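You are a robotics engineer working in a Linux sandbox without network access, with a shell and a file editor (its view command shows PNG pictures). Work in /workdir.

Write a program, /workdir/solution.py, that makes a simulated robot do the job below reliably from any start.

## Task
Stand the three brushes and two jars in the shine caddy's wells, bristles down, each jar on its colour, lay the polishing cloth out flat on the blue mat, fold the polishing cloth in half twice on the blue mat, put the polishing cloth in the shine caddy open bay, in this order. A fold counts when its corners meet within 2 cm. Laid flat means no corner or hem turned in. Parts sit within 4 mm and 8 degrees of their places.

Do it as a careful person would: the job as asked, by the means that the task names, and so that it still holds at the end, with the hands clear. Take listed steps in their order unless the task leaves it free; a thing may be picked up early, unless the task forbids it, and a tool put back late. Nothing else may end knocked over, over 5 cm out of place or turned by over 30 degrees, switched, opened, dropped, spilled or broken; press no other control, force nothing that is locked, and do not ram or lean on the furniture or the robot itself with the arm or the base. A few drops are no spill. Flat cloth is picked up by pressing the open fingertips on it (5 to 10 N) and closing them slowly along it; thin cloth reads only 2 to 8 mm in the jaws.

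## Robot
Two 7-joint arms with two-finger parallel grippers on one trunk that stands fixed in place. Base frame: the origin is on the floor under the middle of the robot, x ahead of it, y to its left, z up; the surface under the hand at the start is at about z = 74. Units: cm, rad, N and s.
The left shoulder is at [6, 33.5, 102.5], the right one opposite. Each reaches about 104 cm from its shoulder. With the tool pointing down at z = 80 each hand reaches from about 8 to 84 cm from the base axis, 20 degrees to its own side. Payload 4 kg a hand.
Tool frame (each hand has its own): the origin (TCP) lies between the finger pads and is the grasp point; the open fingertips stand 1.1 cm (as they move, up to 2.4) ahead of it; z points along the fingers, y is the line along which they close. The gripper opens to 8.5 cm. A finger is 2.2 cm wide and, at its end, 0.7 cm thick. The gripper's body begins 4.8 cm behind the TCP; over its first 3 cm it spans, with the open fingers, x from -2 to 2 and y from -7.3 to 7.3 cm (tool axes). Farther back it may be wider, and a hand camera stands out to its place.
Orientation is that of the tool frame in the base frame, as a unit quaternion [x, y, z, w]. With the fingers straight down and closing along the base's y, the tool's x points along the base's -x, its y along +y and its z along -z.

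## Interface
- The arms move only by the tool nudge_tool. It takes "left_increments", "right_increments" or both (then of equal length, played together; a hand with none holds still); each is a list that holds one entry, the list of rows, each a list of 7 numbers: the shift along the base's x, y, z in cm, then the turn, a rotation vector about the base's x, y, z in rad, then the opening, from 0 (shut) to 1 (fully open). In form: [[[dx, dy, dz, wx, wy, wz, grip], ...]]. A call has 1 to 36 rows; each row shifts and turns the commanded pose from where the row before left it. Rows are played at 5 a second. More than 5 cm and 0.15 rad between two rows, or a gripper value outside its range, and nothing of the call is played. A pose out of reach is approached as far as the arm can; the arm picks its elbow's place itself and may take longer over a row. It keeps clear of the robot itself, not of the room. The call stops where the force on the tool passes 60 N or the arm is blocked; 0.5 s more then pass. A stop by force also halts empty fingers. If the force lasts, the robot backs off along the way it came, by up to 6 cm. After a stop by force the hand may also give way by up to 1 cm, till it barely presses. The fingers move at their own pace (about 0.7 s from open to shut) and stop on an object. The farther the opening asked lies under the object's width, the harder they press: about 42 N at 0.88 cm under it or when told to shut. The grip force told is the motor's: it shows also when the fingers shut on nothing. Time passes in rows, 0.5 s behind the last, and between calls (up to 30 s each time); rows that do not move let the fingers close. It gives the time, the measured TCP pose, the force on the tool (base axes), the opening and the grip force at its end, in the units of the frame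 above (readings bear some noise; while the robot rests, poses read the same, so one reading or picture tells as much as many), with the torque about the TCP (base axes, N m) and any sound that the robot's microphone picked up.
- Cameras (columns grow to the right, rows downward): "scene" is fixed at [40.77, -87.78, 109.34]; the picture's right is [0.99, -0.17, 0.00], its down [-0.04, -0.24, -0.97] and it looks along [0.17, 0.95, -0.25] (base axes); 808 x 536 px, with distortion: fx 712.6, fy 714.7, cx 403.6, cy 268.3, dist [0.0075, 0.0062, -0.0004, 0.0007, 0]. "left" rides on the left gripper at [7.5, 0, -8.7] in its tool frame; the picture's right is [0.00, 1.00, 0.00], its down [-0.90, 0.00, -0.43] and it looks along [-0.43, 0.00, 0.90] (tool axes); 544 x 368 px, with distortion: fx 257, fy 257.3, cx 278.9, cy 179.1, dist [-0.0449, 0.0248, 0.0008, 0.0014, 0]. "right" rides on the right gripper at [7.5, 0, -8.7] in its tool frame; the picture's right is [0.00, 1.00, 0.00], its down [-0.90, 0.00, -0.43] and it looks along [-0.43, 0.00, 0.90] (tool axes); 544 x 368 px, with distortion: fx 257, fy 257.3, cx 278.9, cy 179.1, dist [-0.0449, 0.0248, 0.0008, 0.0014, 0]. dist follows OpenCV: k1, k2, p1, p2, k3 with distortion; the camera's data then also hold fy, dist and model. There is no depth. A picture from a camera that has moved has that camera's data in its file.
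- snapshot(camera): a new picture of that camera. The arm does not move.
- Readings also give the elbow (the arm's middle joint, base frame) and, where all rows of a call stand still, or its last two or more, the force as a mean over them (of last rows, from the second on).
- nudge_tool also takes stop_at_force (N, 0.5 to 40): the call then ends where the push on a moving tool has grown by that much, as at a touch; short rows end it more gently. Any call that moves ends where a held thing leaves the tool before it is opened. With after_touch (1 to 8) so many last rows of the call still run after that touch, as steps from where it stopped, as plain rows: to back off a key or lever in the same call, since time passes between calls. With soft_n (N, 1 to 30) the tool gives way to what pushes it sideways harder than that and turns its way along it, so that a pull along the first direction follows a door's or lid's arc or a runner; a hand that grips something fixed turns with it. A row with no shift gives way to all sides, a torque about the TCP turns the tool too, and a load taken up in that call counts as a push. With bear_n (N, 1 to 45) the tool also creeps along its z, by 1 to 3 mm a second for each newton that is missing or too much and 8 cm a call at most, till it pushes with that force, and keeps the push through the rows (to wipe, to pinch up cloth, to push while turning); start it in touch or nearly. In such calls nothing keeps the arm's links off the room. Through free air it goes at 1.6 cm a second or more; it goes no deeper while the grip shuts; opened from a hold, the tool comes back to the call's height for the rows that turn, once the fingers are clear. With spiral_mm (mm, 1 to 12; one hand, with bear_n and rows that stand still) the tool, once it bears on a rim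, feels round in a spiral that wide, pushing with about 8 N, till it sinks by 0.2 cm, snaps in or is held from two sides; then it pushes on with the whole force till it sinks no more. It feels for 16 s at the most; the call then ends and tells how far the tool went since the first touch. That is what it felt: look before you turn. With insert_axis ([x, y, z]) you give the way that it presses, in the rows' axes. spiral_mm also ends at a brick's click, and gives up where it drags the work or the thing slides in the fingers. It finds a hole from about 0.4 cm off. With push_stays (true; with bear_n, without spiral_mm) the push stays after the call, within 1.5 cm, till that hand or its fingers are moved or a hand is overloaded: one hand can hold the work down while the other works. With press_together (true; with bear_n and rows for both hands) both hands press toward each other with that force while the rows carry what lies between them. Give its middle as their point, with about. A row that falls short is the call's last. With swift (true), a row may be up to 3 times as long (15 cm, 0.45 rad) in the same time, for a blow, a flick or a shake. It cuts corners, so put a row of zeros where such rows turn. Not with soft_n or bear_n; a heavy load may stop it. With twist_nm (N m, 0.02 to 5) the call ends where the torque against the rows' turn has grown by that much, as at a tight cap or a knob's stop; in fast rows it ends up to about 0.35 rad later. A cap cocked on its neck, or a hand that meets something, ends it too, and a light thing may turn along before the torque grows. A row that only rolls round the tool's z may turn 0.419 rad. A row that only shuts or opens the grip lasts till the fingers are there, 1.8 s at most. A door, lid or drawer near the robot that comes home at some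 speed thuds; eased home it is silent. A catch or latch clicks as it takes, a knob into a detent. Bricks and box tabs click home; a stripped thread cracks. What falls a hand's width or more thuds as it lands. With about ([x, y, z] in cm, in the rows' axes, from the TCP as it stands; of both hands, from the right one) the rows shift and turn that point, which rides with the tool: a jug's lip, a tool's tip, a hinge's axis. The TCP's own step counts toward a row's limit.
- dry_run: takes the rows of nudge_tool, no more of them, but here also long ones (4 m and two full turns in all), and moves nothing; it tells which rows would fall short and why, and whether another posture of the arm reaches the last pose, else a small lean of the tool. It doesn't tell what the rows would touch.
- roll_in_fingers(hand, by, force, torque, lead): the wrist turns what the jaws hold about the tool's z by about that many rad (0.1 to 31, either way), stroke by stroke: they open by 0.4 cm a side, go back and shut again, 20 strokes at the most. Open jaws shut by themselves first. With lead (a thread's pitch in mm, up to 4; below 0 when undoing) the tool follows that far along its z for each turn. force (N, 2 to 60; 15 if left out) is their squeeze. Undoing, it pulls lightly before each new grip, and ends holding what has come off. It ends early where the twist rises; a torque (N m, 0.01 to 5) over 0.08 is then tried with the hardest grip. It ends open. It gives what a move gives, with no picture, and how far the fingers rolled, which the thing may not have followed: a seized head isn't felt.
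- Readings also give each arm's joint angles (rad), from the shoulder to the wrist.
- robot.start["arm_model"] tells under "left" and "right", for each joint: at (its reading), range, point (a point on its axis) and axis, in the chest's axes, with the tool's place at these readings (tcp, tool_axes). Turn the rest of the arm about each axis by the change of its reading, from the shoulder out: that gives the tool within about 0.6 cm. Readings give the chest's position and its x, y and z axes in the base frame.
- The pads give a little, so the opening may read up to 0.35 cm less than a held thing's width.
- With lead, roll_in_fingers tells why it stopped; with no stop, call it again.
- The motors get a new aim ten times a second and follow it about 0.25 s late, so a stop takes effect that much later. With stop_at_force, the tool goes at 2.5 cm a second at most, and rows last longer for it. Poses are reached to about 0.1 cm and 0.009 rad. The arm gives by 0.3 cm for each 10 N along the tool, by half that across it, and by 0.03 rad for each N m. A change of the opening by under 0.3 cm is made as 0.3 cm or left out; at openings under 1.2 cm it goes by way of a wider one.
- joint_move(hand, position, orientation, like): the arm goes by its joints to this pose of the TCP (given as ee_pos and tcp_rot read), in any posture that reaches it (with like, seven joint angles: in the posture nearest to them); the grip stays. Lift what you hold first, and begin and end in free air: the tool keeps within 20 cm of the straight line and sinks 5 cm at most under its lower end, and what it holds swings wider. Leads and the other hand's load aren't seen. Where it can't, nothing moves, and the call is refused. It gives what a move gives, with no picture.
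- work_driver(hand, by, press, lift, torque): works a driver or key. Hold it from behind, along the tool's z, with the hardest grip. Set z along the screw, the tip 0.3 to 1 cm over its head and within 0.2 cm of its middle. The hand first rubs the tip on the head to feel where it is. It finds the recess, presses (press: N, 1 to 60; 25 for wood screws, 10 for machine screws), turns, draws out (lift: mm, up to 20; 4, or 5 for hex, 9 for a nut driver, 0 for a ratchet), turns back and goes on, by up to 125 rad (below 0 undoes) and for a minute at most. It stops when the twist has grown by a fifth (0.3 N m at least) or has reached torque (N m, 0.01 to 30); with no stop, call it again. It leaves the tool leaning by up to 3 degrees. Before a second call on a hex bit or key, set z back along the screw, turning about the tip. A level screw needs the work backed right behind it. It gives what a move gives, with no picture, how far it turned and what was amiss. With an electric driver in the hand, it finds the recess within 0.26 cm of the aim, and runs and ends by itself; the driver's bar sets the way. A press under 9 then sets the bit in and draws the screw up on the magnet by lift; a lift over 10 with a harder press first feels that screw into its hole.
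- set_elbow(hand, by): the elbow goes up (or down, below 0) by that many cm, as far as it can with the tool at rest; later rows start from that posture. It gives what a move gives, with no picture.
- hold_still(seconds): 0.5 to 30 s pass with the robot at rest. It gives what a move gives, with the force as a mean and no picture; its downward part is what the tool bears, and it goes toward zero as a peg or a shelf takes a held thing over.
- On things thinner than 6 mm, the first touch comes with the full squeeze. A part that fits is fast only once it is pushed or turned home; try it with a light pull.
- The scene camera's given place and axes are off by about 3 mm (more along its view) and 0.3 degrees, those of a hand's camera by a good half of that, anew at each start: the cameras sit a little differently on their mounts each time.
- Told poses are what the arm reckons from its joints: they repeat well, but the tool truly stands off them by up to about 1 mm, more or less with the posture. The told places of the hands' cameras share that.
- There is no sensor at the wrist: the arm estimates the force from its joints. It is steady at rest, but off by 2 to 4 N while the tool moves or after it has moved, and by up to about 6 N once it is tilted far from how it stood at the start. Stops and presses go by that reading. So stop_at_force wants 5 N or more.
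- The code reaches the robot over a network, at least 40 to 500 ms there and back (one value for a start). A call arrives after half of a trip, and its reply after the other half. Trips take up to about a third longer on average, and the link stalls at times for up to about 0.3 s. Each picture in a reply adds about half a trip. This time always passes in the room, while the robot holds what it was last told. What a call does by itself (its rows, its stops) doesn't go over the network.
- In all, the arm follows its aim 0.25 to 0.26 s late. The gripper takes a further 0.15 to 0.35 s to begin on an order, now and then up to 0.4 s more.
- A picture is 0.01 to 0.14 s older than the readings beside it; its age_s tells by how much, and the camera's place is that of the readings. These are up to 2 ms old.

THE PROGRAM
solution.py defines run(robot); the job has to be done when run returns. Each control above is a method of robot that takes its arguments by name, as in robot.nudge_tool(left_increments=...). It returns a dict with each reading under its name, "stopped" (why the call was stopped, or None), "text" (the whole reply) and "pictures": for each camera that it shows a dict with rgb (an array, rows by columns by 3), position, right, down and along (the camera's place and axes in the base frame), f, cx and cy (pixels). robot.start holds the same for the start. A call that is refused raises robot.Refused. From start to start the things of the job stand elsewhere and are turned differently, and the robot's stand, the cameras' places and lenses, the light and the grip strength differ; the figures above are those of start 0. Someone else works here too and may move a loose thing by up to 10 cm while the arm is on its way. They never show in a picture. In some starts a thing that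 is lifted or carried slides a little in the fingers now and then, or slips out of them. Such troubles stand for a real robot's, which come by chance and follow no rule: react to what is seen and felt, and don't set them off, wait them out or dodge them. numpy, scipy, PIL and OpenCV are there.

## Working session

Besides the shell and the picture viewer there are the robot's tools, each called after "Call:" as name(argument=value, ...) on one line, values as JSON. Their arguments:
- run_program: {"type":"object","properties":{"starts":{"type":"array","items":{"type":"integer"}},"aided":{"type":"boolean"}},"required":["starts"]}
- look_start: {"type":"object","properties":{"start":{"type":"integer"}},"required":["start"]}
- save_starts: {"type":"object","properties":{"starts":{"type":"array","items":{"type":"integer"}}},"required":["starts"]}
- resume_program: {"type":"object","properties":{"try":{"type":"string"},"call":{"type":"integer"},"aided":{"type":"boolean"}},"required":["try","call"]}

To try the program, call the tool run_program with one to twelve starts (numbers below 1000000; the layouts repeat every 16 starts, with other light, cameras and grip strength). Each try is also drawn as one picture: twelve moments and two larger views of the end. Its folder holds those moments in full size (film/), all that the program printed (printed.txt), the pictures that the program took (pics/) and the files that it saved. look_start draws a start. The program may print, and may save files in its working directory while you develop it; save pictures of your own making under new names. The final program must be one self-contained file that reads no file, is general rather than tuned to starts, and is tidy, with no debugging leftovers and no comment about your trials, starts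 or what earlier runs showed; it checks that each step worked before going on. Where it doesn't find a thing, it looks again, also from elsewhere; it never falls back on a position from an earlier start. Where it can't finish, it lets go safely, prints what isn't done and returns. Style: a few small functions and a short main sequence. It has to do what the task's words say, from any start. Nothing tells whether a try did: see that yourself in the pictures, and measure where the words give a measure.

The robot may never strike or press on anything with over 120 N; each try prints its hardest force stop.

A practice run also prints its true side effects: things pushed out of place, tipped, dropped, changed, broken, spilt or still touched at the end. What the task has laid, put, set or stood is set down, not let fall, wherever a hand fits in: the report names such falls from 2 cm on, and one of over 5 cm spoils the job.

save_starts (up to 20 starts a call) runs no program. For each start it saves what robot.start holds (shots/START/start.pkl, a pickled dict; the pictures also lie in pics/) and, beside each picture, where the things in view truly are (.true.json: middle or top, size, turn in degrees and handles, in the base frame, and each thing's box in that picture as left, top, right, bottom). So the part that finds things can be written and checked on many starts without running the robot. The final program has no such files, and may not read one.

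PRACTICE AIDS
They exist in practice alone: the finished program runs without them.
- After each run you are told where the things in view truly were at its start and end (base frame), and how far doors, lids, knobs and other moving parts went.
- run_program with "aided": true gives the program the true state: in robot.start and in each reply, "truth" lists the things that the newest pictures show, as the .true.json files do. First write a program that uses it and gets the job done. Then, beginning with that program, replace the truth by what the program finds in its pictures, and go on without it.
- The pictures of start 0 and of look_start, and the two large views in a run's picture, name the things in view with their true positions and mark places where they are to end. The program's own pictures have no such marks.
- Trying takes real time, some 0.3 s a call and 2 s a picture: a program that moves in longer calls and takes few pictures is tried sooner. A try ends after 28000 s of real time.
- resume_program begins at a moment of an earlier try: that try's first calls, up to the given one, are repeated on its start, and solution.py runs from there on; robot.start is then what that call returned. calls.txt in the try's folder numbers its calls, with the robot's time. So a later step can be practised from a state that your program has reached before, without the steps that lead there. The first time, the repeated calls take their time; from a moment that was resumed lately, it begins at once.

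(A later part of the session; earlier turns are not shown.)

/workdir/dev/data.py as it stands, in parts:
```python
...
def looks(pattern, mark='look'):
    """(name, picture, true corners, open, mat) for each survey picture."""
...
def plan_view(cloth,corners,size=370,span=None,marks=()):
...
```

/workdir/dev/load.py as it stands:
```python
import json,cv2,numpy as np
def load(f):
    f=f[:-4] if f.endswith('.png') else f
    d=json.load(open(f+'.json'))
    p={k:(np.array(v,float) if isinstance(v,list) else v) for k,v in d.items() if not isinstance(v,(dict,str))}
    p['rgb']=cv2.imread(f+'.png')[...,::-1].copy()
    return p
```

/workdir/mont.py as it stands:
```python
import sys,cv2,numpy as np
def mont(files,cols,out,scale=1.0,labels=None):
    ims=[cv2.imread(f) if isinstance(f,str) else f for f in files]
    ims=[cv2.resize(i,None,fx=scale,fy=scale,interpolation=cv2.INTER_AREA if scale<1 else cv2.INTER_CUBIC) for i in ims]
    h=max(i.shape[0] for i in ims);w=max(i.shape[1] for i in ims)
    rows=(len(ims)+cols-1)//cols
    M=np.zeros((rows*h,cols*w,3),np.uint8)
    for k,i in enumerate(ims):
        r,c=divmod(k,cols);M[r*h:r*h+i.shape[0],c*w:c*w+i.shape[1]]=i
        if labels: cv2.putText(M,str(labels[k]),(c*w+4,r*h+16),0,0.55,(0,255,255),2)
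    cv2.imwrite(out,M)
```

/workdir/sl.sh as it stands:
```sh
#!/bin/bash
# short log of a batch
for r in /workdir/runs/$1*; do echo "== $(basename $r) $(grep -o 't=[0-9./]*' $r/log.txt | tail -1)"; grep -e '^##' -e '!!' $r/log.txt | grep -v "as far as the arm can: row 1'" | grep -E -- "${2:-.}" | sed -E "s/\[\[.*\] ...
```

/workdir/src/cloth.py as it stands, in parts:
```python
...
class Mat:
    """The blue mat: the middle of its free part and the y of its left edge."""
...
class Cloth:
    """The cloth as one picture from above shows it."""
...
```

```bash
cd /workdir && ./sl.sh 061 'STEP|look|trouble|FAILED|meet|flat\?|hems|## w|box' 2200
```

```text
== 061_start0 t=479.2/1038
look o0.34 ;flat? [78. 2.5] [17.5 19.8 19.4 19.6] [0.7 5.5 3.5 2.6] 5.2 1.2 292;STEP None;w l 0.19;w r 0.25;w l 0.15;look o0.75 ;flat? [72.9 4.4] [29.9 24.6 27. 20.1] [1.1 0.5 1.8 0.4] 0.6 3.4 629;STEP left;w r 0.15;w l 0.25;look o0.81 ;flat? [69.8 5.2] [27.2 25.6 31.3 24.1] [2.7 0.8 0.5 2.9] 0.9 1.8 695;STEP near;w l 0.47;w r 0.15;look o0.98 ;STEP pat;flat? [69.9 5.8] [31.8 25.9 32.2 25. ] [0.3 0.4 0.5 0.2] 0.2 -0.4 814;look o0.99 ;flat? [69.8 5.7] [31.7 26. 32.4 24.9] [0.2 0.2 0.4 0.5] 0.3 -0.4 817;STEP flat;w r 0.19;w l 0.25;meet hang1 21=2.8 30=1.8 o0.13;look o0.51 ;STEP f1;meet f1 21=0.7 30=1.2 o0.51;box f1 [69.7 6.1] [33. 12.9 32.6 12.7] [0.5 0.6 0. 0. ] [13.1 33.1] 419;hems [-0. -0. -0. -0. -0. -0. -0.];meet hems 21=0.7 30=1.2 o0.51;w l 0.25;box hand pinched [70.1 6.5] [32.4 13.4 32.9 12.1] [0.8 0.1 1.5 0.2] [14.4 34.6] 416;w r 0.47;meet took2 21=2.2 30=2.0 o0.47;meet hang 10=3.7 32=6.6 o0.12;look o0.31 ;STEP f2;meet f2 10=2.8 32=5.5 o0.31;box f2 [65.8 5.7] [24.5 13.4 15.7 20.5] [9. 0.4 0.8 0.6] [18.4 19.9] 265;look o0.31 ;STEP f2p;meet f2p 10=2.8 32=5.5 o0.31;box f2p [65.9 5.7] [24.8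 13.4 15.6 20.7] [9.2 0.4 0.7 0.6] [18.4 19.9] 265;w l 0.28;w r 0.19;meet hang 10=3.1 32=3.5 o0.11;look o0.33 ;STEP f3;meet f3 10=2.4 32=5.0 o0.33;box f3 [64.7 5.7] [16. 15.6 17.7 18.8] [0.1 0.9 1.2 2.5] [18.7 19.5] 278;look o0.33 ;STEP f3p;meet f3p 10=2.4 32=5.0 o0.33;box f3p [64.7 5.7] [16.1 15.8 17.6 18.7] [0. 1. 1.1 2.5] [18.8 19.5] 278;

== 061_start11 t=321.9/705
look o0.24 ;flat? [79.3 -7.7] [14.2 13.6 20.3 16.9] [0.1 0.5 4. 4. ] 2.8 3.2 212;STEP None;w l 0.2;w r 0.04;w r 0.2;w r 0.16;look o0.97 ;STEP pat;flat? [69.8 3.5] [32.8 25. 31.5 24.7] [1.3 0. 0.3 0.2] 0.1 -0.9 794;look o0.98 ;flat? [69.9 3.4] [32.8 25. 31.7 24.8] [0.8 0.1 0.2 0.1] 0.1 -1.0 802;STEP flat;w r 0.2;w l 0.2;meet hang1 21=1.3 30=0.4 o0.09;look o0.5 ;STEP f1;meet f1 21=0.3 30=0.2 o0.5;box f1 [69.9 2.7] [33.1 12.4 31.9 13. ] [1.2 0.2 0.1 0.1] [13. 33.1] 412;hems [-0. -0. -0. -0. -0. -0. -0.];meet hems 21=0.3 30=0.2 o0.5;w l 0.28;box hand pinched [69.5 3.1] [32.7 12.7 32. 13. ] [0.9 0.3 0.8 0.7] [13.7 34.1] 409;w r 0.16;meet took2 21=1.8 30=1.8 o0.47;meet hang 10=2.8 32=2.3 o0.13;look o0.31 ;STEP f2;meet f2 10=2.7 32=0.4 o0.31;box f2 [65. 1.] [15.2 12.9 20. 20.6] [0.2 0.7 0.1 3.4] [18.8 18.9] 263;look o0.32 ;STEP f2p;meet f2p 10=2.7 32=0.7 o0.32;box f2p [65. 1.1] [15.6 12.9 19.5 20.5] [0.2 0.6 0.1 2.9] [18.7 19.1] 264;w l 0.24;w r 0.36;meet hang 10=5.7 32=2.9 o0.12;look o0.35 ;STEP f3;meet f3 20=7.9 32=1.7 o0.35;box f3 [64.3 0.2] [18.4 12.6 17.4 21.4] [1.5 0.8 0. 0. ] [19.2 21.9] 281;look o0.35 ;STEP f3p;meet f3p 20=7.9 32=1.7 o0.35;box f3p [64.2 0.1] [18.4 13.1 17. 21.3] [1.5 0.9 0.3 0.1] [19.2 21.9] 281;

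== 061_start12 t=703.0/1498
look o0.27 ;flat? [73.1 -0.5] [15.7 15.3 13.9 17.1] [0.4 2.1 0.8 2.9] 1.4 -1.6 218;STEP None;w l 0.28;w r 0.2;w l 0.2;look o0.64 ;flat? [ 307.6 -737.2] [ 30.8 3112.8 3058.9 49.3] [ 0.1 0.9 3085.9 27.2] 2529.7 2943.5 526;STEP left;w r 0.2;w l 0.0;w l 0.2;look o0.94 ;STEP pat;flat? [71.3 8.3] [32.1 24.6 32. 24.4] [0.5 0.3 0.1 0.1] 0.2 -1.9 783;look o0.95 ;flat? [71.3 8.3] [32.1 24.9 32.1 24.2] [0.3 0.5 0.2 0.1] 0.2 -1.9 789;STEP near;w l 0.11;w l 0.2;w r 0.17;look o0.93 ;STEP pat;flat? [70.2 10. ] [30.6 25.6 31.3 24.4] [0.3 0.5 0.6 0.3] 0.2 -1.2 775;look o0.94 ;flat? [70.2 10. ] [30.6 25.6 31.3 24.5] [0.4 0.4 0.5 0.4] 0.6 -1.1 780;STEP right;w r 0.2;w l 0.17;look o0.96 ;STEP pat;flat? [70.9 8.5] [32.3 25.9 32.6 23.7] [0.2 0.8 1.3 0.9] 0.3 -2.1 797;look o0.96 ;flat? [70.8 8.3] [32.5 25.3 32. 25. ] [0.3 0.6 0.7 0.7] 0.1 -2.2 806;STEP flat;w r 0.17;w l 0.2;meet hang1 21=1.4 30=3.3 o0.11;look o0.5 ;STEP f1;meet f1 21=1.3 30=2.3 o0.5;box f1 [70.1 7.5] [31.8 13.8 33.6 12.4] [0.6 0.8 0.3 1.1] [13.6 33.4] 421;hems [1.8 2. 2.1 1.75 1.55 1.05 1.05];meet hems 21=1.3 30=2.3 o0.5;hems [0.5 0.75 0.9 0.8 0.85 0.75 0.75];meet hems 21=1.2 30=1.1 o0.5;w l 0.39;box hand pinched [69.9 7.8] [29.8 12.8 34.6 12.8] [0.6 0.4 1.2 1.8] [14.3 33.8] 402;w r 0.2;meet took2 21=1.0 30=1.6 o0.47;meet hang 10=1.4 20=1.8 21=2.1 30=2.9 31=2.4 32=3.8 o0.09;look o0.26 ;STEP f2;meet f2 10=0.8 20=0.9 21=0.7 30=2.0 31=1.7 32=1.7 o0.26;box f2 [64.4 7.8] [16.6 12.9 15.8 13.3] [0.5 0.7 0.4 0.3] [13.4 16.8] 211;look o0.26 ;STEP f2p;meet f2p 10=0.7 20=0.8 21=0.6 30=2.1 31=1.7 32=1.6 o0.26;box f2p [64.4 7.7] [16.6 12.8 15.9 13.5] [0.5 0.6 0.4 0.3] [13.4 16.9] 212;w l 0.31;w r 0.64;meet hang 10=1.5 20=2.4 21=2.8 30=2.2 31=1.4 32=3.6 o0.06;look o0.27 ;STEP f3;meet f3 10=1.2 20=1.2 21=2.0 30=1.9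 31=1.0 32=2.2 o0.27;box f3 [64.4 7.9] [16.9 12.6 16. 13.5] [0.6 0.9 0.3 0.9] [13.5 17.1] 213;look o0.27 ;STEP f3p;meet f3p 10=1.1 20=1.2 21=2.1 30=1.9 31=1.2 32=2.2 o0.27;box f3p [64.5 7.9] [17.1 12.6 16. 13.6] [0.7 0.9 0.3 0.9] [13.6 17.2] 215;

== 061_start13 t=603.7/1383
look o0.29 ;flat? [81.8 -0.7] [14.1 16.1 17.9 16.6] [0.6 0.7 2.9 2.4] 1.3 4.3 240;STEP None;w l 0.24;w r 0.32;w l 0.24;w r 0.36;w r 0.0;w r 0.16;look o0.78 ;flat? [70.9 8. ] [27.7 22. 30.9 22.6] [0.3 0.1 0.5 1.1] 0.4 -1.7 647;STEP right;w r 0.2;w l 0.2;look o0.97 ;STEP pat;flat? [70.5 8.5] [31.8 25.4 32.4 24.3] [0.3 0.3 0.7 0.2] 0.1 -1.1 794;look o0.97 ;flat? [70.5 8.5] [32. 25.3 32.1 24.7] [0.4 0.3 0.4 0.1] 0.1 -1.1 799;STEP near;w l 0.0;w l 0.24;w r 0.16;look o0.96 ;STEP pat;flat? [70.3 9.7] [31.9 24.6 31.7 25.3] [0.3 0.8 0.1 0.3] 0.4 -1.2 787;look o0.98 ;flat? [70.2 9.7] [32.4 24.8 31.7 25.3] [0.3 0.1 0.3 0.1] 0.1 -0.6 804;STEP flat;w r 0.2;w l 0.2;meet hang1 21=1.3 30=1.3 o0.12;look o0.51 ;STEP f1;meet f1 21=1.0 30=0.8 o0.51;box f1 [70. 7.2] [32.7 12.7 32.8 12.3] [0.5 0.5 0.2 0.6] [12.9 33.2] 408;hems [-0. -0. -0. -0. 0.25 0.25 -0. ];meet hems 21=1.0 30=0.8 o0.51;w l 0.2;box hand pinched [69.7 7.9] [32.1 12.9 33.3 13.4] [0.3 0.4 1.1 1.1] [14.3 34.3] 417;w r 0.24;meet took2 21=2.2 30=1.4 o0.47;meet hang 10=1.6 32=4.9 o0.13;look o0.31 ;STEP f2;meet f2 10=1.7 21=7.1 30=7.7 31=6.9 32=6.1 o0.31;box f2 [65.1 5.8] [16.7 14.1 16.8 18.9] [0.6 0.5 0.7 4.1] [18.3 18.7] 259;look o0.31 ;STEP f2p;meet f2p 10=1.7 21=7.2 30=7.4 31=5.8 32=6.3 o0.31;box f2p [65.1 5.8] [17.1 14. 16.8 19.1] [0.8 0.4 0.7 4.1] [18.4 18.9] 259;w l 0.24;w r 0.28;meet hang 10=0.9 30=7.6 31=7.2 32=4.0 o0.12;look o0.32 ;STEP f3;meet f3 10=1.3 30=5.3 31=5.1 32=5.3 o0.32;box f3 [65.5 4.8] [16.5 15.1 21.7 21.8] [0.4 0.7 1.7 9.2] [19.3 20.4] 263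;look o0.33 ;STEP f3p;meet f3p 10=1.5 30=6.3 31=4.9 32=5.2 o0.33;box f3p [65.3 5.1] [15.9 15.8 20.9 20.8] [0.1 0.4 2.4 8. ] [19.7 20.3] 269;

== 061_start2 t=568.9/1281
look o0.26 ;flat? [75.2 -5.9] [15.9 13.7 13.6 16.6] [0.2 1.3 1.4 2. ] 1.7 -1.0 220;STEP None;w l 0.36;w r 0.23;w l 0.2;w r 0.0;w r 0.2;look o0.66 ;flat? [74. 3.2] [21.9 23. 31.9 19.3] [0.1 2.4 1.1 1. ] 0.7 -0.7 550;STEP right;w r 0.17;w l 0.23;look o0.95 ;STEP pat;flat? [71.1 2.8] [32.2 24.7 31.7 24.4] [0.3 0.4 0.1 0.1] 0.2 -0.9 782;look o0.96 ;flat? [71.1 2.8] [32.2 24.8 31.7 24.4] [0.4 0.4 0.2 0.2] 0.4 -0.8 790;STEP near;w l 0.0;w l 0.23;w r 0.07;w r 0.2;look o0.97 ;STEP pat;flat? [69.5 2.5] [31. 25.6 31.8 25.3] [0.2 0.1 0.6 0.3] 0.3 -1.2 796;look o0.98 ;flat? [69.1 2.4] [32.2 25.2 31.9 25.6] [0.3 0.4 0.7 0.3] 0.1 -0.6 810;STEP flat;w r 0.2;w l 0.23;meet hang1 21=0.5 30=0.4 o0.13;look o0.5 ;STEP f1;meet f1 21=0.4 30=1.4 o0.5;box f1 [69.9 1.8] [32.8 13. 32.2 12.7] [0.5 0.6 0.1 0.4] [13.3 33.2] 418;hems [-0. -0. -0. -0. 0.25 0.25 -0. ];meet hems 21=0.4 30=1.4 o0.5;w l 0.26;box hand pinched [69.9 2.6] [31.9 13. 32. 12.6] [0.5 0.2 1.4 0.2] [14.4 33.8] 407;w r 0.33;meet took2 21=1.5 30=1.8 o0.47;meet hang 10=1.7 32=4.2 o0.1;look o0.3 ;STEP f2;meet f2 10=1.8 20=7.6 21=6.6 32=5.0 o0.3;box f2 [65. 1.1] [15.1 11.8 21.7 19.2] [0.1 0.4 0.1 4.9] [16.8 19.7] 250;look o0.3 ;STEP f2p;meet f2p 10=1.0 20=7.4 21=6.7 32=5.0 o0.3;box f2p [65.1 1.1] [15.5 11.7 21. 18.3] [0. 0.3 0. 4.2] [16.5 19.7] 248;w l 0.2;w r 0.63;meet hang 10=1.7 21=7.6 32=4.1 o0.08;look o0.29 ;STEP f3;meet f3 10=0.8 21=7.8 32=3.4 o0.29;box f3 [64.7 0.9] [15.8 11.7 19.4 17.6] [0.1 0.4 0.3 3.3] [16.7 19. ] 242;look o0.29 ;STEP f3p;meet f3p 10=0.5 20=7.9 21=7.5 32=3.3 o0.29;box f3p [64.7 0.9] [15.7 11.7 19.4 17.7] [0. 0.4 0.3 3.3] [16.7 19. ] 242;

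== 061_start3 t=460.1/957
look o0.27 ;flat? [72.9 10.9] [15.3 14. 21. 14.7] [0.9 0.3 3.6 3.6] 1.6 -3.8 217;STEP None;w r 0.29;w l 0.12;w l 0.2;w l 0.23;look o0.7 ;flat? [72.6 13.4] [31.8 15.6 29.6 22.3] [1. 0.5 0. 0.5] 0.5 0.3 579;STEP left;w r 0.17;w l 0.17;look o0.97 ;STEP pat;flat? [70.1 14.1] [32.4 25.2 31.5 25. ] [0.5 0.4 0.7 0.3] 0.2 -1.8 796;look o0.98 ;flat? [70.1 14.1] [32.4 25.4 31.6 24.9] [0.5 0.4 0.3 0.2] 0.2 -1.8 801;STEP flat;w r 0.2;w l 0.2;meet hang1 21=6.1 30=3.4 o0.15;look o0.55 ;STEP f1;meet f1 21=2.2 30=2.3 o0.55;box f1 [70.1 13.6] [32.4 14.2 32.2 13.3] [0.4 0.6 0.2 0.4] [14.2 32.7] 442;hems [2.6 2.6 2.55 2.2 2.2 2.15 2.15];meet hems 21=2.2 30=2.3 o0.55;hems [1.4 1.45 1.6 1.2 0.8 0.5 0.5 ];meet hems 21=1.3 30=1.3 o0.52;w l 0.35;box hand pinched [69.8 14. ] [30.3 13.1 34.1 13. ] [0.1 0.3 0.9 1.1] [14.5 34.8] 409;w r 0.29;meet took2 21=1.4 30=1.5 o0.47;meet hang 10=4.0 20=1.7 21=2.5 30=2.0 31=3.0 32=0.9 o0.08;look o0.27 ;STEP f2;meet f2 10=2.0 20=1.6 21=1.7 30=1.2 31=2.3 32=1.5 o0.27;box f2 [64.3 13.3] [16.6 13.6 16.1 12.8] [0.5 0.5 0.5 0.1] [13.5 16.7] 213;look o0.27 ;STEP f2p;meet f2p 10=1.9 20=1.6 21=1.7 30=1.1 31=2.3 32=1.5 o0.27;box f2p [64.2 13.3] [16.7 13.6 16. 12.7] [0.4 0.7 0.5 0. ] [13.5 16.7] 213;w l 0.67;w r 0.52;meet hang 10=3.9 20=1.1 21=2.9 30=1.2 31=3.7 32=1.0 o0.08;look o0.27 ;STEP f3;meet f3 10=2.7 20=1.5 21=1.7 30=0.9 31=2.9 32=1.4 o0.27;box f3 [64.4 13.2] [16.5 13. 16. 14.5] [0.9 0.5 0.4 0.2] [14.3 16.6] 221;look o0.27 ;STEP f3p;meet f3p 10=2.6 20=1.4 21=1.7 30=0.9 31=3.0 32=1.4 o0.27;box f3p [64.4 13.2] [16.5 12.9 16. 14.5] [0.8 0.5 0.3 0.1] [14.3 16.6] 221;

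== 061_start4 t=551.6/1238
look o0.25 ;flat? [78.2 3.3] [15. 10.9 17.3 17.4] [0.6 0.1 3.9 2.6] 2.8 1.4 204;STEP None;w r 0.23;w l 0.21;w r 0.29;w l 0.0;w l 0.21;look o0.52 ;flat? [67.6 18.5] [31.1 28. 65.6 27.4] [ 0.8 1. 29.1 2.9] 24.0 16.1 439;STEP left;w r 0.16;w l 0.23;look o0.96 ;STEP pat;flat? [71. 14.1] [32.4 26.2 32.6 24.4] [0.3 0.1 0.2 0.8] 0.2 -1.5 820;look o0.96 ;flat? [71. 14.1] [32.4 26.1 32.7 24.4] [0.4 0.1 0.3 1.1] 0.3 -1.5 822;STEP left;w r 0.16;w l 0.21;look o0.97 ;STEP pat;flat? [69.4 12.9] [32.9 25.9 31.8 25.3] [1. 0.4 0.5 0.2] 0.4 -0.1 827;look o0.97 ;flat? [69.4 12.9] [32.9 25.8 31.8 25.4] [1. 0.3 0.4 0.1] 0.3 -0.2 830;STEP flat;w r 0.23;w l 0.21;meet hang1 21=1.7 30=3.0 o0.14;look o0.5 ;STEP f1;meet f1 21=1.4 30=1.8 o0.5;box f1 [69.6 12.6] [34.3 13.1 32.1 13. ] [0.9 1.6 0.2 0. ] [13.3 34.1] 423;hems [0.25 0.75 0.8 0.45 0.25 1. 2.05];meet hems 21=1.4 30=1.8 o0.5;hems [ 0.25 0.7 0.8 0.45 -0. 1. 1.45];meet hems 21=1.7 30=1.8 o0.5;w l 0.0;w l 0.21;box hand pinched [70. 13.3] [31.1 12.8 33. 13. ] [0.2 0.1 1.3 1.7] [14.7 33.8] 403;w r 0.47;meet took2 21=2.5 30=1.2 o0.46;meet hang 10=5.0 20=4.5 21=3.2 30=3.3 31=2.4 32=2.4 o0.1;look o0.27 ;STEP f2;meet f2 10=1.7 20=3.7 21=2.2 30=1.3 31=1.6 32=3.6 o0.27;box f2 [64.7 13.3] [17.5 12.5 16.8 14.6] [2.5 1.1 0.8 0.4] [14.1 17.6] 222;look o0.27 ;STEP f2p;meet f2p 10=1.7 20=3.8 21=2.2 30=1.3 31=1.7 32=3.7 o0.27;box f2p [64.8 13.3] [17.7 12.5 16.7 14.6] [2.5 1.1 0.8 0.4] [14.1 17.7] 223;w l 0.6;w r 0.08;FAILED the cloth slipped out of the fingers;

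== 061_start5 t=719.3/1449
look o0.27 ;flat? [79.1 0.8] [15.9 14.9 16.7 13.2] [2.3 0.1 2.7 1.9] 1.1 -1.6 216;STEP None;w l 0.24;w r 0.24;w l 0.0;w l 0.2;look o0.86 ;flat? [71.2 4.4] [30.9 26. 27.9 22.4] [0.5 0.8 0.6 0.2] 0.2 -2.7 708;STEP near;w l 0.04;w l 0.2;w r 0.12;w r 0.2;look o0.96 ;STEP pat;flat? [69.9 2.3] [31. 25.4 31.5 25.3] [0.3 0.4 0.6 0.1] 0.2 -1.4 786;look o0.96 ;flat? [69.8 2.3] [30.9 24.9 31.8 25.5] [0.3 0.2 0.3 0.1] 0.1 -1.2 789;STEP right;w r 0.2;w l 0.16;look o0.97 ;STEP pat;flat? [70.5 3.5] [32.1 25.4 31.7 24.7] [0.4 0.5 1.2 0.6] 0.3 -1.6 791;look o0.98 ;flat? [70.4 3.5] [32.1 25.5 31.8 24.7] [0.3 0.4 0.5 0.1] 0.1 -1.5 799;STEP left;w r 0.0;w r 0.24;w l 0.2;look o0.97 ;STEP pat;flat? [71.1 3.1] [32.7 25.2 32.1 25.4] [0.4 0.6 0.4 1. ] 0.3 -1.8 814;look o0.98 ;flat? [71.1 3. ] [32.8 24.5 31.7 25.7] [0.3 0.5 0.1 1.1] 0.1 -1.9 806;STEP near;w l 0.12;w l 0.24;w r 0.16;look o0.98 ;STEP pat;flat? [71. 5.1] [31.5 25.6 32.7 25.4] [0.2 1. 0.1 1.1] 0.2 -1.4 815;look o0.99 ;flat? [70.8 5.1] [32. 25.5 32.6 25.5] [0.2 0.6 0.1 1.1] 0.2 -1.2 823;STEP flat;w r 0.2;w l 0.24;meet hang1 21=3.0 30=3.7 o0.12;look o0.51 ;STEP f1;meet f1 21=2.7 30=1.8 o0.51;box f1 [70. 2.4] [33.1 12.7 32.5 12.8] [0.4 0.6 0.1 0.1] [13.2 33.3] 417;hems [ 0.4 0.25 -0. -0. -0. 0.35 -0. ];meet hems 21=2.7 30=1.8 o0.51;w l 0.24;box hand pinched [69.6 2.8] [32. 12.6 32.6 13. ] [0. 0.6 0.7 0.6] [14.7 34.3] 418;w r 0.2;meet took2 21=3.1 30=2.4 o0.47;meet hang 10=7.7 30=7.6 32=4.4 o0.16;look o0.32 ;STEP f2;meet f2 10=5.3 20=7.9 30=5.8 32=2.8 o0.32;box f2 [65.6 0.6] [16. 16. 18.6 18.6] [0. 0.4 2.3 3.3] [18. 18.5] 274;look o0.33 ;STEP f2p;meet f2p 10=5.3 30=5.7 32=3.0 o0.33;box f2p [65.5 0.7] [15.8 16. 18.6 18.9] [0. 0.4 2.3 3.4] [18. 18.5] 275;w l 0.24;w r 0.2;meet hang 21=7.6 32=4.5 o0.13;look o0.36 ;STEP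 f3;meet f3 21=7.6 32=2.7 o0.36;box f3 [65.4 2.2] [15.5 17.1 17.1 22.4] [0.8 1.2 1.2 0.2] [17. 23.] 299;look o0.37 ;STEP f3p;meet f3p 21=7.4 32=2.5 o0.37;box f3p [65.4 2.2] [15.4 17.3 17.1 22.4] [0.6 1.3 1.3 0.2] [17. 23.2] 301;

== 061_start6 t=639.0/1402
look o0.26 ;flat? [79.9 -0.8] [14.1 12.5 17.9 17.8] [0.3 0.4 3.7 2.7] 2.8 2.6 220;STEP None;w r 0.23;w l 0.13;w l 0.23;w l 0.2;look o0.74 ;flat? [73.1 0.1] [29.8 22.6 29.2 20.4] [1. 0.4 2.5 0.6] 1.4 1.1 625;STEP left;w r 0.2;w l 0.23;look o0.95 ;STEP pat;flat? [70.5 3.7] [32.8 25.4 31.1 24.6] [0.4 0.5 0.6 0.2] 0.3 -1.6 795;look o0.97 ;flat? [70.5 3.2] [32.8 25.7 31.2 25.5] [0.4 0.4 1. 0.1] 0.3 -1.6 815;STEP left;w r 0.16;w l 0.07;w l 0.2;look o0.97 ;STEP pat;flat? [71.7 3.7] [32.5 25.5 32.1 25.6] [0.5 0.8 0. 1.4] 0.3 -1.0 816;look o0.98 ;flat? [71.7 3.7] [32.5 25.5 32.1 25.7] [0.4 0.5 0.1 1.3] 0.2 -0.9 823;STEP near;w l 0.0;w l 0.23;w r 0.13;w r 0.2;look o0.98 ;STEP pat;flat? [69.8 3.6] [32.2 25.6 32.4 25.8] [0.2 1.2 0.4 0.8] 0.3 -0.9 821;look o1.0 ;flat? [69.7 3.6] [32.4 25.7 32.5 25.8] [0.2 1. 0.2 0.7] 0.4 -0.7 829;STEP flat;w r 0.23;w l 0.2;meet hang1 21=1.5 30=1.6 o0.12;look o0.51 ;STEP f1;meet f1 21=0.7 30=1.2 o0.51;box f1 [70.1 2.6] [32.8 12.9 32.9 13. ] [0.4 0.5 0.1 0.1] [13.3 33.1] 423;hems [ 1.05 0.25 -0. -0. -0. -0. -0. ];meet hems 21=0.7 30=1.2 o0.51;hems [ 0.25 0.25 -0. -0. -0. -0. -0. ];meet hems 21=0.7 30=1.0 o0.51;w l 0.4;box hand pinched [69.9 2.7] [30.5 12.9 33. 13.1] [0.3 0.1 1.1 1.1] [14.4 33.5] 406;w r 0.2;meet took2 21=0.4 30=1.0 o0.46;meet hang 10=1.8 20=1.7 21=1.0 30=1.4 31=2.2 32=2.1 o0.07;look o0.26 ;STEP f2;meet f2 10=1.3 20=0.7 21=1.0 30=1.7 31=1.8 32=2.1 o0.26;box f2 [64.6 2.6] [16.9 12.9 16.3 13.6] [0.7 0.2 1.1 0.2] [13.4 16.8] 216;look o0.26 ;STEP f2p;meet f2p 10=1.4 20=0.9 21=1.3 30=1.4 31=1.4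 32=2.0 o0.26;box f2p [64.6 2.6] [16.8 12.8 16.4 13.7] [0.6 0.2 1.1 0.2] [13.6 16.7] 218;w l 0.76;w r 0.43;meet hang 10=1.9 20=1.4 21=1.0 30=1.1 31=1.8 32=1.9 o0.06;look o0.26 ;STEP f3;meet f3 10=1.4 20=0.7 21=1.0 30=1.4 31=1.3 32=1.6 o0.26;box f3 [64.5 2.1] [16.8 12.9 16. 13.7] [0.4 0.2 1.2 0.2] [13.7 16.8] 216;look o0.26 ;STEP f3p;meet f3p 10=1.6 20=0.9 21=1.0 30=1.3 31=1.3 32=1.4 o0.26;box f3p [64.5 2.1] [16.8 12.9 16.1 13.7] [0.4 0.2 1.2 0.2] [13.7 16.7] 216;

== 061_start7 t=592.0/1247
look o0.27 ;flat? [78.6 -0.2] [16.3 17.7 13.9 16.5] [0.9 4.8 0.8 2.2] 2.7 1.8 222;STEP None;w l 0.29;w r 0.23;w l 0.23;w l 0.2;look o0.78 ;flat? [70.9 3.8] [31.5 23.3 27.9 22.5] [1.8 1. 1.7 0.4] 0.7 -1.3 662;STEP left;w r 0.0;w r 0.2;w l 0.2;look o0.93 ;STEP pat;flat? [70.3 3.7] [33.1 25.3 31.9 23.8] [0.5 0.4 0.7 0.1] 0.4 -1.5 793;look o0.94 ;flat? [70.3 3.6] [33.1 25.4 31.9 24.1] [0.6 0.4 0.8 0.2] 0.4 -1.5 797;STEP left;w r 0.0;w r 0.2;w l 0.16;look o0.99 ;STEP pat;flat? [69.6 3.7] [32.7 25.2 32.2 25.9] [0.2 0.6 0.4 0.1] 0.1 -0.5 828;look o0.98 ;flat? [69.6 3.5] [32.9 24.8 31.5 26.1] [0.3 0.4 0. 0.2] 0.1 -0.2 818;STEP near;w l 0.0;w l 0.29;w r 0.2;look o0.95 ;STEP pat;flat? [70.4 4. ] [31. 25. 31.1 25.9] [0.2 0.1 0.2 0.2] 0.3 -2.4 790;look o0.97 ;flat? [70.3 4. ] [31.2 25. 31.1 25.8] [0.2 0. 0.1 0. ] 0.5 -2.3 800;STEP left;w r 0.2;w l 0.0;w l 0.2;look o0.95 ;STEP pat;flat? [70.6 3.2] [32.8 24.9 32.8 25.3] [0.5 0.4 0.7 0.7] 0.1 -1.6 820;look o0.97 ;flat? [70.6 3.1] [32.9 25.1 32.7 25.5] [0.5 0.5 0.3 0.9] 0.2 -1.7 824;STEP flat;w r 0.16;w l 0.29;meet hang1 21=3.4 30=3.0 o0.13;look o0.52 ;STEP f1;meet f1 21=2.1 30=2.7 o0.52;box f1 [69.7 2.8] [33.7 13.7 32.8 12.4] [0.5 1.3 0.2 0.2] [13.9 34.3] 433;FAILED the cloths edge is not where it was;

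== 061_start8 t=441.5/1001
look o0.33 ;flat? [80.5 1. ] [17.1 16.1 19. 16.9] [0.2 0.4 3.6 2.1] 2.2 3.1 275;STEP None;w l 0.8;w r 0.76;w l 0.24;w r 0.24;w r 0.0;w r 0.2;look o0.72 ;flat? [73.1 4.3] [26.5 22.6 30.6 20.2] [0.3 0.8 0.6 0.9] 0.6 -0.8 610;STEP right;w r 0.2;w l 0.32;look o0.91 ;flat? [72.1 3.1] [32.8 25.7 32. 21.6] [1.2 0.5 0.3 0.5] 0.3 0.7 760;STEP near;w l 0.16;w r 0.16;look o0.97 ;STEP pat;flat? [70.8 3.5] [32.5 25.2 32.5 25.4] [0.4 1.5 0. 0.6] 0.3 -2.1 818;look o0.97 ;flat? [70.7 3.5] [32.5 25.2 32.6 25.4] [0.5 1.3 0.1 0.4] 0.4 -2.0 820;STEP right;w r 0.16;w l 0.2;look o0.97 ;STEP pat;flat? [71.3 4.2] [32.8 25.8 31.8 24.9] [0.7 0.6 0.2 0.4] 0.2 -0.5 813;look o0.98 ;flat? [71.3 4.1] [32.7 25.7 31.9 25.1] [0.6 0.4 0.1 0.3] 0.3 -0.6 820;STEP flat;w r 0.28;w l 0.24;meet hang1 21=1.9 30=2.7 o0.13;look o0.52 ;STEP f1;meet f1 21=1.3 30=2.6 o0.52;box f1 [69.9 2.7] [34.4 12.6 32.4 13.4] [2.4 0.5 0. 0.1] [14. 34.3] 431;FAILED the cloths edge is not where it was;

== 061_start9 t=417.8/946
look o0.28 ;flat? [75.3 4.2] [11.8 14. 18.2 18.8] [0.2 0.9 3.2 3.3] 1.7 -2.1 226;STEP None;w l 0.15;w r 0.15;w l 0.23;w r 0.15;look o0.69 ;flat? [72.9 4.9] [29.9 22.4 25.7 19.1] [0. 3. 0. 0.5] 0.7 -0.3 575;STEP right;w r 0.15;w l 0.15;look o0.92 ;STEP pat;flat? [68.1 6.1] [32.9 24.9 30.2 23.9] [0.4 1.2 1.9 0.3] 0.9 0.3 757;look o0.92 ;flat? [68.1 5.9] [32.7 24.4 30.6 24.3] [0.3 1. 1.9 0.2] 1.0 0.2 761;STEP left;w r 0.11;w r 0.19;w l 0.19;look o0.98 ;STEP pat;flat? [69.5 5.3] [32.7 24.6 32.1 25.1] [0.2 0.4 0.3 0.5] 0.2 -0.2 804;look o0.98 ;flat? [69.5 5.3] [32.5 24.6 32.2 25.3] [0.2 0.3 0.2 0.5] 0.2 -0.3 806;STEP left;w r 0.0;w r 0.19;w l 0.15;
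```

```bash
cd /workdir && cat dev/lk.py dev/sel.py dev/pm.py | head -90; for s in 12 3 6 4 5 7 8; do echo == $s; grep -E '^## meet (f1|hems|took2|f2 |hang)' runs/061_start$s/log.txt | sed 's/^## meet //'; done; ls dev/e*.py | tr '\n' ' '
```

```text
exec(open('/workdir/dev/data.py').read())
exec(''.join(open('src/'+n+'.py').read() for n in 'motion vision shapes parts cloth'.split()))
cols=int(sys.argv[2]) if len(sys.argv)>2 else 6; S=int(sys.argv[3]) if len(sys.argv)>3 else 240; skip=int(sys.argv[4]) if len(sys.argv)>4 else 0
ims=[];names=[]
for R in sorted(glob.glob('runs/'+sys.argv[1]+'*')):
    steps=[l.split()[2] for l in open(R+'/log.txt') if l.startswith('## STEP')]+['']*9
    L=list(zip(looks(R[5:]) if R[-1]!='1' else [x for x in looks(R[5:]) if x[0].split()[0].endswith('s'+R.split('start')[-1])],steps))[skip:skip+cols]
    for (n,p,c,o,mat),st in L:
        ims.append(plan_view(Cloth(p,Mat(*mat)),c,S)); names.append(n[3:]+f' {o} {st}')
    while len(ims)%cols: ims.append(np.zeros((S,S,3),np.uint8)); names.append('')
mont(ims,cols,'v/a.png',1.0,names)
"""python3 dev/sel.py run 'regex of marks' [cols] : montage of the pictures taken at the matching marks (scene) or just before (hand)."""
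import sys,glob,os,re,cv2,numpy as np
sys.path[:0]=['.','dev']
exec(open('src/motion.py').read()+open('src/vision.py').read())
from load import *; from mont import *
ims=[];names=[]
cols=int(sys.argv[3]) if len(sys.argv)>3 else 5
per=int(sys.argv[4]) if len(sys.argv)>4 else cols
S=int(sys.argv[5]) if len(sys.argv)>5 else 280
for R in sorted(glob.glob('runs/'+sys.argv[1]+'*')):
    snaps=[];n0=len(ims)
    files=sorted([x for x in glob.glob(R+'/pics/*.png') if '000_' not in x],key=lambda x:int(os.path.basename(x).split('_')[0]))
    for l in open(R+'/log.txt'):
        m=re.match(r'\[(\d+)\] snap (\w+)',l)
        if m: snaps.append(m.group(2))
        if l.startswith('##') and re.search(sys.argv[2],l) and len(ims)-n0<per:
            k=len(snaps)-1
            if re.search('look|trailed|hand',l):
                while snaps[k]=='scene': k-=1
            f=files[k+len(files)-sum(1 for x in open(R+'/log.txt') if '] snap ' in x)]
            p=load(f); m=green(p['rgb']).astype(np.uint8); m=cv2.morphologyEx(m,cv2.MORPH_OPEN,np.ones((5,5),np.uint8))
            n,lab,st,c=cv2.connectedComponentsWithStats(m)
            if n<2: continue
            x,y,w,h,_=st[1+np.argmax(st[1:,4])]; s=int(max(w,h)*1.15)+20
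            ims.append(cv2.resize(cv2.getRectSubPix(p['rgb'],(s,s),(x+w/2,y+h/2))[...,::-1],(S,S),interpolation=cv2.INTER_CUBIC))
            names.append('s'+R.split('start')[-1]+' '+os.path.basename(f)[:3]+' '+l[3:].split('{')[0][:14])
    while (len(ims)-n0)%cols: ims.append(np.zeros((S,S,3),np.uint8)); names.append('')
mont(ims,cols,'v/a.png',1.0,names)
"""python3 dev/pm.py RUNDIR first count cols [x0 y0 w]: montage of a run's pictures; scene pictures cropped."""
import sys,glob,cv2,os
sys.path[:0]=['.','dev']
from mont import *
R=glob.glob('runs/'+sys.argv[1]+'*')[0]
fs=sorted([f for f in glob.glob(R+'/pics/*.png') if '000_' not in f],key=lambda x:int(os.path.basename(x).split('_')[0]))
a,n,cols=map(int,sys.argv[2:5]); x0,y0,w=map(int,sys.argv[5:8]) if len(sys.argv)>5 else (330,230,300)
fs=fs[a:][:n]
ims=[]
for f in fs:
    im=cv2.imread(f)
    if 'scene' in f: im=im[y0:y0+w*368//544,x0:x0+w]
    ims.append(cv2.resize(im,(480,325),interpolation=cv2.INTER_CUBIC))
mont(ims,cols,'v/a.png',1.0,[os.path.basename(f) for f in fs])
== 12
hang1 21=1.4 30=3.3 [[54.1, 17.7, 74.8], [85.5, 15.4, 76.9], [85.9, 16.7, 77.3], [54.0, 19.1, 77.8]] open 0.11
f1 21=1.3 30=2.3 [[54.1, 14.3, 75.0], [86.2, 12.4, 74.2], [86.2, 11.8, 75.3], [53.9, 12.0, 75.0]] open 0.5
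hems 21=1.3 30=2.3 [[54.1, 14.3, 75.0], [86.2, 12.4, 74.2], [86.2, 11.8, 75.3], [53.9, 12.0, 75.0]] open 0.5
hems 21=1.2 30=1.1 [[54.2, 14.6, 75.2], [86.1, 13.4, 74.2], [86.1, 12.9, 75.3], [53.9, 13.6, 75.5]] open 0.5
took2 21=1.0 30=1.6 [[55.1, 14.7, 74.9], [84.7, 13.3, 74.2], [84.5, 12.9, 75.1], [55.5, 13.2, 75.0]] open 0.47
hang 10=1.4 20=1.8 21=2.1 30=2.9 31=2.4 32=3.8 [[74.5, 14.3, 77.9], [74.6, 12.9, 77.9], [75.8, 14.1, 79.1], [72.4, 12.4, 78.6]] open 0.09
f2 10=0.8 20=0.9 21=0.7 30=2.0 31=1.7 32=1.7 [[72.2, 14.3, 74.5], [72.5, 13.6, 74.6], [72.1, 13.7, 75.2], [71.2, 12.6, 74.2]] open 0.26
hang 10=1.5 20=2.4 21=2.8 30=2.2 31=1.4 32=3.6 [[75.2, 14.5, 77.9], [75.5, 13.1, 78.2], [75.7, 15.2, 80.1], [74.2, 12.6, 78.2]] open 0.06
== 3
hang1 21=6.1 30=3.4 [[53.7, 23.4, 77.7], [85.8, 25.0, 78.1], [85.8, 19.5, 75.5], [53.7, 21.5, 74.9]] open 0.15
f1 21=2.2 30=2.3 [[54.0, 17.9, 74.8], [86.1, 17.1, 75.3], [86.6, 19.2, 74.7], [53.9, 20.2, 74.6]] open 0.55
hems 21=2.2 30=2.3 [[54.0, 17.9, 74.8], [86.1, 17.1, 75.3], [86.6, 19.2, 74.7], [53.9, 20.2, 74.6]] open 0.55
hems 21=1.3 30=1.3 [[54.4, 19.7, 75.0], [85.9, 18.8, 75.6], [86.6, 19.2, 74.6], [54.0, 20.9, 74.6]] open 0.52
took2 21=1.4 30=1.5 [[55.6, 19.2, 75.0], [84.4, 18.4, 75.6], [85.0, 19.2, 74.6], [55.6, 20.6, 74.6]] open 0.47
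hang 10=4.0 20=1.7 21=2.5 30=2.0 31=3.0 32=0.9 [[72.9, 18.1, 78.1], [76.7, 17.2, 79.1], [74.6, 18.2, 78.1], [74.6, 19.1, 78.0]] open 0.08
f2 10=2.0 20=1.6 21=1.7 30=1.2 31=2.3 32=1.5 [[71.3, 18.0, 74.2], [72.1, 17.5, 76.0], [72.5, 18.8, 74.9], [71.1, 19.1, 74.6]] open 0.27
hang 10=3.9 20=1.1 21=2.9 30=1.2 31=3.7 32=1.0 [[74.2, 18.6, 78.4], [77.6, 17.2, 79.6], [75.3, 18.6, 78.5], [75.0, 19.5, 78.3]] open 0.08
== 6
hang1 21=1.5 30=1.6 [[53.7, 11.9, 75.9], [85.9, 12.3, 76.4], [86.1, 13.8, 76.3], [54.8, 12.8, 76.7]] open 0.12
f1 21=0.7 30=1.2 [[53.5, 8.8, 74.2], [85.8, 8.1, 75.0], [86.2, 8.5, 75.4], [54.6, 8.5, 74.5]] open 0.51
hems 21=0.7 30=1.2 [[53.5, 8.8, 74.2], [85.8, 8.1, 75.0], [86.2, 8.5, 75.4], [54.6, 8.5, 74.5]] open 0.51
hems 21=0.7 30=1.0 [[53.6, 9.4, 74.2], [85.8, 8.0, 75.0], [86.2, 8.4, 75.4], [54.4, 9.3, 74.8]] open 0.51
took2 21=0.4 30=1.0 [[55.1, 9.0, 74.2], [84.6, 8.0, 75.0], [84.8, 8.2, 75.3], [55.9, 8.8, 74.8]] open 0.46
hang 10=1.8 20=1.7 21=1.0 30=1.4 31=2.2 32=2.1 [[74.3, 9.1, 77.9], [74.6, 7.4, 78.2], [75.4, 8.0, 78.5], [73.7, 9.1, 79.2]] open 0.07
f2 10=1.3 20=0.7 21=1.0 30=1.7 31=1.8 32=2.1 [[72.1, 8.9, 75.7], [71.6, 7.8, 75.1], [72.4, 8.3, 75.5], [70.8, 9.3, 74.6]] open 0.26
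hang 10=1.9 20=1.4 21=1.0 30=1.1 31=1.8 32=1.9 [[74.8, 7.9, 77.8], [75.2, 6.3, 78.8], [75.7, 7.1, 78.6], [73.9, 7.5, 78.3]] open 0.06
== 4
hang1 21=1.7 30=3.0 [[52.6, 21.6, 78.0], [84.4, 21.8, 76.4], [85.9, 21.2, 75.8], [54.7, 19.6, 77.3]] open 0.14
f1 21=1.4 30=1.8 [[52.6, 17.5, 74.9], [84.7, 18.0, 74.4], [86.1, 18.2, 74.2], [54.1, 18.2, 74.2]] open 0.5
hems 21=1.4 30=1.8 [[52.6, 17.5, 74.9], [84.7, 18.0, 74.4], [86.1, 18.2, 74.2], [54.1, 18.2, 74.2]] open 0.5
hems 21=1.7 30=1.8 [[52.6, 17.5, 74.9], [84.2, 19.5, 74.3], [85.9, 19.4, 74.2], [54.1, 18.2, 74.2]] open 0.5
took2 21=2.5 30=1.2 [[54.7, 18.9, 75.2], [82.5, 19.5, 74.5], [85.0, 19.1, 74.2], [55.4, 19.0, 74.2]] open 0.46
hang 10=5.0 20=4.5 21=3.2 30=3.3 31=2.4 32=2.4 [[70.5, 19.6, 79.4], [75.0, 17.8, 80.8], [74.0, 17.2, 77.8], [73.8, 19.1, 79.2]] open 0.1
f2 10=1.7 20=3.7 21=2.2 30=1.3 31=1.6 32=3.6 [[70.2, 20.5, 74.5], [71.1, 19.0, 74.5], [73.1, 18.3, 75.0], [69.8, 19.6, 75.3]] open 0.27
== 5
hang1 21=3.0 30=3.7 [[53.1, 11.6, 76.1], [84.5, 10.6, 77.6], [85.8, 12.6, 75.8], [53.6, 15.0, 77.6]] open 0.12
f1 21=2.7 30=1.8 [[53.1, 8.7, 74.2], [84.6, 6.8, 74.2], [85.9, 8.4, 75.9], [53.6, 7.9, 75.7]] open 0.51
hems 21=2.7 30=1.8 [[53.1, 8.7, 74.2], [84.6, 6.8, 74.2], [85.9, 8.4, 75.9], [53.6, 7.9, 75.7]] open 0.51
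took2 21=3.1 30=2.4 [[53.7, 7.6, 74.2], [84.3, 5.7, 74.2], [84.4, 8.4, 75.8], [55.5, 7.7, 75.8]] open 0.47
hang 10=7.7 30=7.6 32=4.4 [[73.8, 1.5, 74.2], [77.2, -5.2, 75.9], [77.0, 9.3, 78.6], [72.9, 7.9, 78.2]] open 0.16
f2 10=5.3 20=7.9 30=5.8 32=2.8 [[73.8, 1.8, 74.2], [73.5, -3.1, 76.2], [72.5, 9.6, 74.8], [71.4, 7.0, 75.0]] open 0.32
hang 21=7.6 32=4.5 [[76.8, -8.4, 75.0], [75.3, 1.3, 80.5], [78.5, 8.0, 79.1], [75.6, 11.4, 78.6]] open 0.13
== 7
hang1 21=3.4 30=3.0 [[53.0, 12.6, 77.4], [85.4, 13.6, 76.0], [86.4, 10.4, 76.7], [54.1, 10.6, 75.4]] open 0.13
f1 21=2.1 30=2.7 [[53.0, 7.3, 75.1], [85.3, 8.4, 75.8], [86.4, 7.5, 74.3], [54.0, 9.7, 74.3]] open 0.52
== 8
hang1 21=1.9 30=2.7 [[86.0, 11.4, 77.7], [54.4, 11.9, 77.2], [52.6, 12.0, 76.5], [84.4, 12.0, 75.6]] open 0.13
f1 21=1.3 30=2.6 [[86.7, 6.7, 74.4], [54.1, 8.3, 74.4], [52.8, 8.2, 74.6], [84.7, 8.2, 75.2]] open 0.52
dev/e1.py dev/e10.py dev/e11.py dev/e12.py dev/e13.py dev/e14.py dev/e15.py dev/e16.py dev/e17.py dev/e18.py dev/e19.py dev/e2.py dev/e20.py dev/e21.py dev/e22.py dev/e23.py dev/e24.py dev/e25.py dev/e26.py dev/e3.py dev/e4.py dev/e5.py dev/e6.py dev/e7.py dev/e8.py dev/e9.py 
```

```bash
cd /workdir && cat > dev/lk2.py <<'E'
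"""python3 dev/lk2.py run 'step regex' cols size [starts]: plan views of the looks that precede the matching STEP lines."""
exec(open('/workdir/dev/data.py').read())
exec(''.join(open('src/'+n+'.py').read() for n in 'motion vision shapes parts cloth'.split()))
import re
cols=int(sys.argv[3]); S=int(sys.argv[4]); only=sys.argv[5].split(',') if len(sys.argv)>5 else None
ims=[];names=[]
for R in sorted(glob.glob('runs/'+sys.argv[1]+'*')):
    s=R.split('start')[-1]
    if only and s not in only: continue
    steps=[l.split()[2] for l in open(R+'/log.txt') if l.startswith('## STEP')]+['']*9
    L=[x for x in looks(R[5:]) if x[0].split()[0].endswith('s'+s)]
    for (n,p,c,o,mat),st in zip(L,steps):
        if re.fullmatch(sys.argv[2],st):
            ims.append(plan_view(Cloth(p,Mat(*mat)),c,S)); names.append(n[3:]+f' {o} {st}')
mont(ims,cols,'v/a.png',1.0,names)
E
cat dev/data.py; python3 dev/lk2.py 061 'flat|f1|f2' 6 300 12,3,6,4,5,11
```

```text
import sys,glob,os,re,ast,cv2,numpy as np
sys.path[:0]=['.','dev']
from load import *; from mont import *
def looks(pattern, mark='look'):
    """(name, picture, true corners, open, mat) for each survey picture."""
    out=[]
    for R in sorted(glob.glob('runs/'+pattern+'*')):
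        files=sorted([x for x in glob.glob(R+'/pics/*.png') if '000_' not in x],key=lambda x:int(os.path.basename(x).split('_')[0]))
        lines=open(R+'/log.txt').read().split('\n'); snaps=[]; mat=None
        off=len(files)-sum('] snap ' in x for x in lines)
        for l in lines:
            m=re.match(r'\[(\d+)\] snap (\w+)',l)
            if m: snaps.append(m.group(2))
            m=re.match(r'## mat \[\s*(\S+)\s+(\S+)\s*\] (\S+)',l)
            if m: mat=([float(m.group(1)),float(m.group(2))],float(m.group(3)))
            if l.startswith('## '+mark) and '[[' in l:
                k=len(snaps)-1
                while snaps[k]=='scene': k-=1
                f=files[k+off]
                out.append((R[5:8]+'s'+R.split('start')[-1]+' '+os.path.basename(f)[:3],load(f),np.array(ast.literal_eval(re.search(r'\[\[.*\]\]',l).group(0))),float(re.search(r'open (\S+)',l).group(1)),mat))
    return out
def plan_view(cloth,corners,size=370,span=None,marks=()):
    P=cloth.plan; c=(cloth.outline.min(0)+cloth.outline.max(0))/2; span=span or np.ptp(cloth.outline,axis=0).max()+4
    k=size/span
    px=lambda p:(int(size/2-(p[1]-c[1])*k),int(size/2-(p[0]-c[0])*k))
    u,v=np.meshgrid(np.arange(size),np.arange(size))
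    X=(c[0]-(v-size/2)/k-P.low[0])/P.cell; Y=(c[1]-(u-size/2)/k-P.low[1])/P.cell
    im=cv2.remap(P.rgb[...,::-1].copy(),X.astype(np.float32),Y.astype(np.float32),cv2.INTER_CUBIC)
    for i,p in enumerate(corners):
        cv2.circle(im,px(p),3,(0,0,255),-1); cv2.putText(im,f'{p[2]-74.1:.1f}',(px(p)[0]+4,px(p)[1]+12),0,0.35,(0,0,255),1)
    for p,t in marks:
        cv2.circle(im,px(p),6,(0,255,255),1); cv2.putText(im,t,(px(p)[0]-10,px(p)[1]-8),0,0.4,(255,255,255),1)
    return im
```

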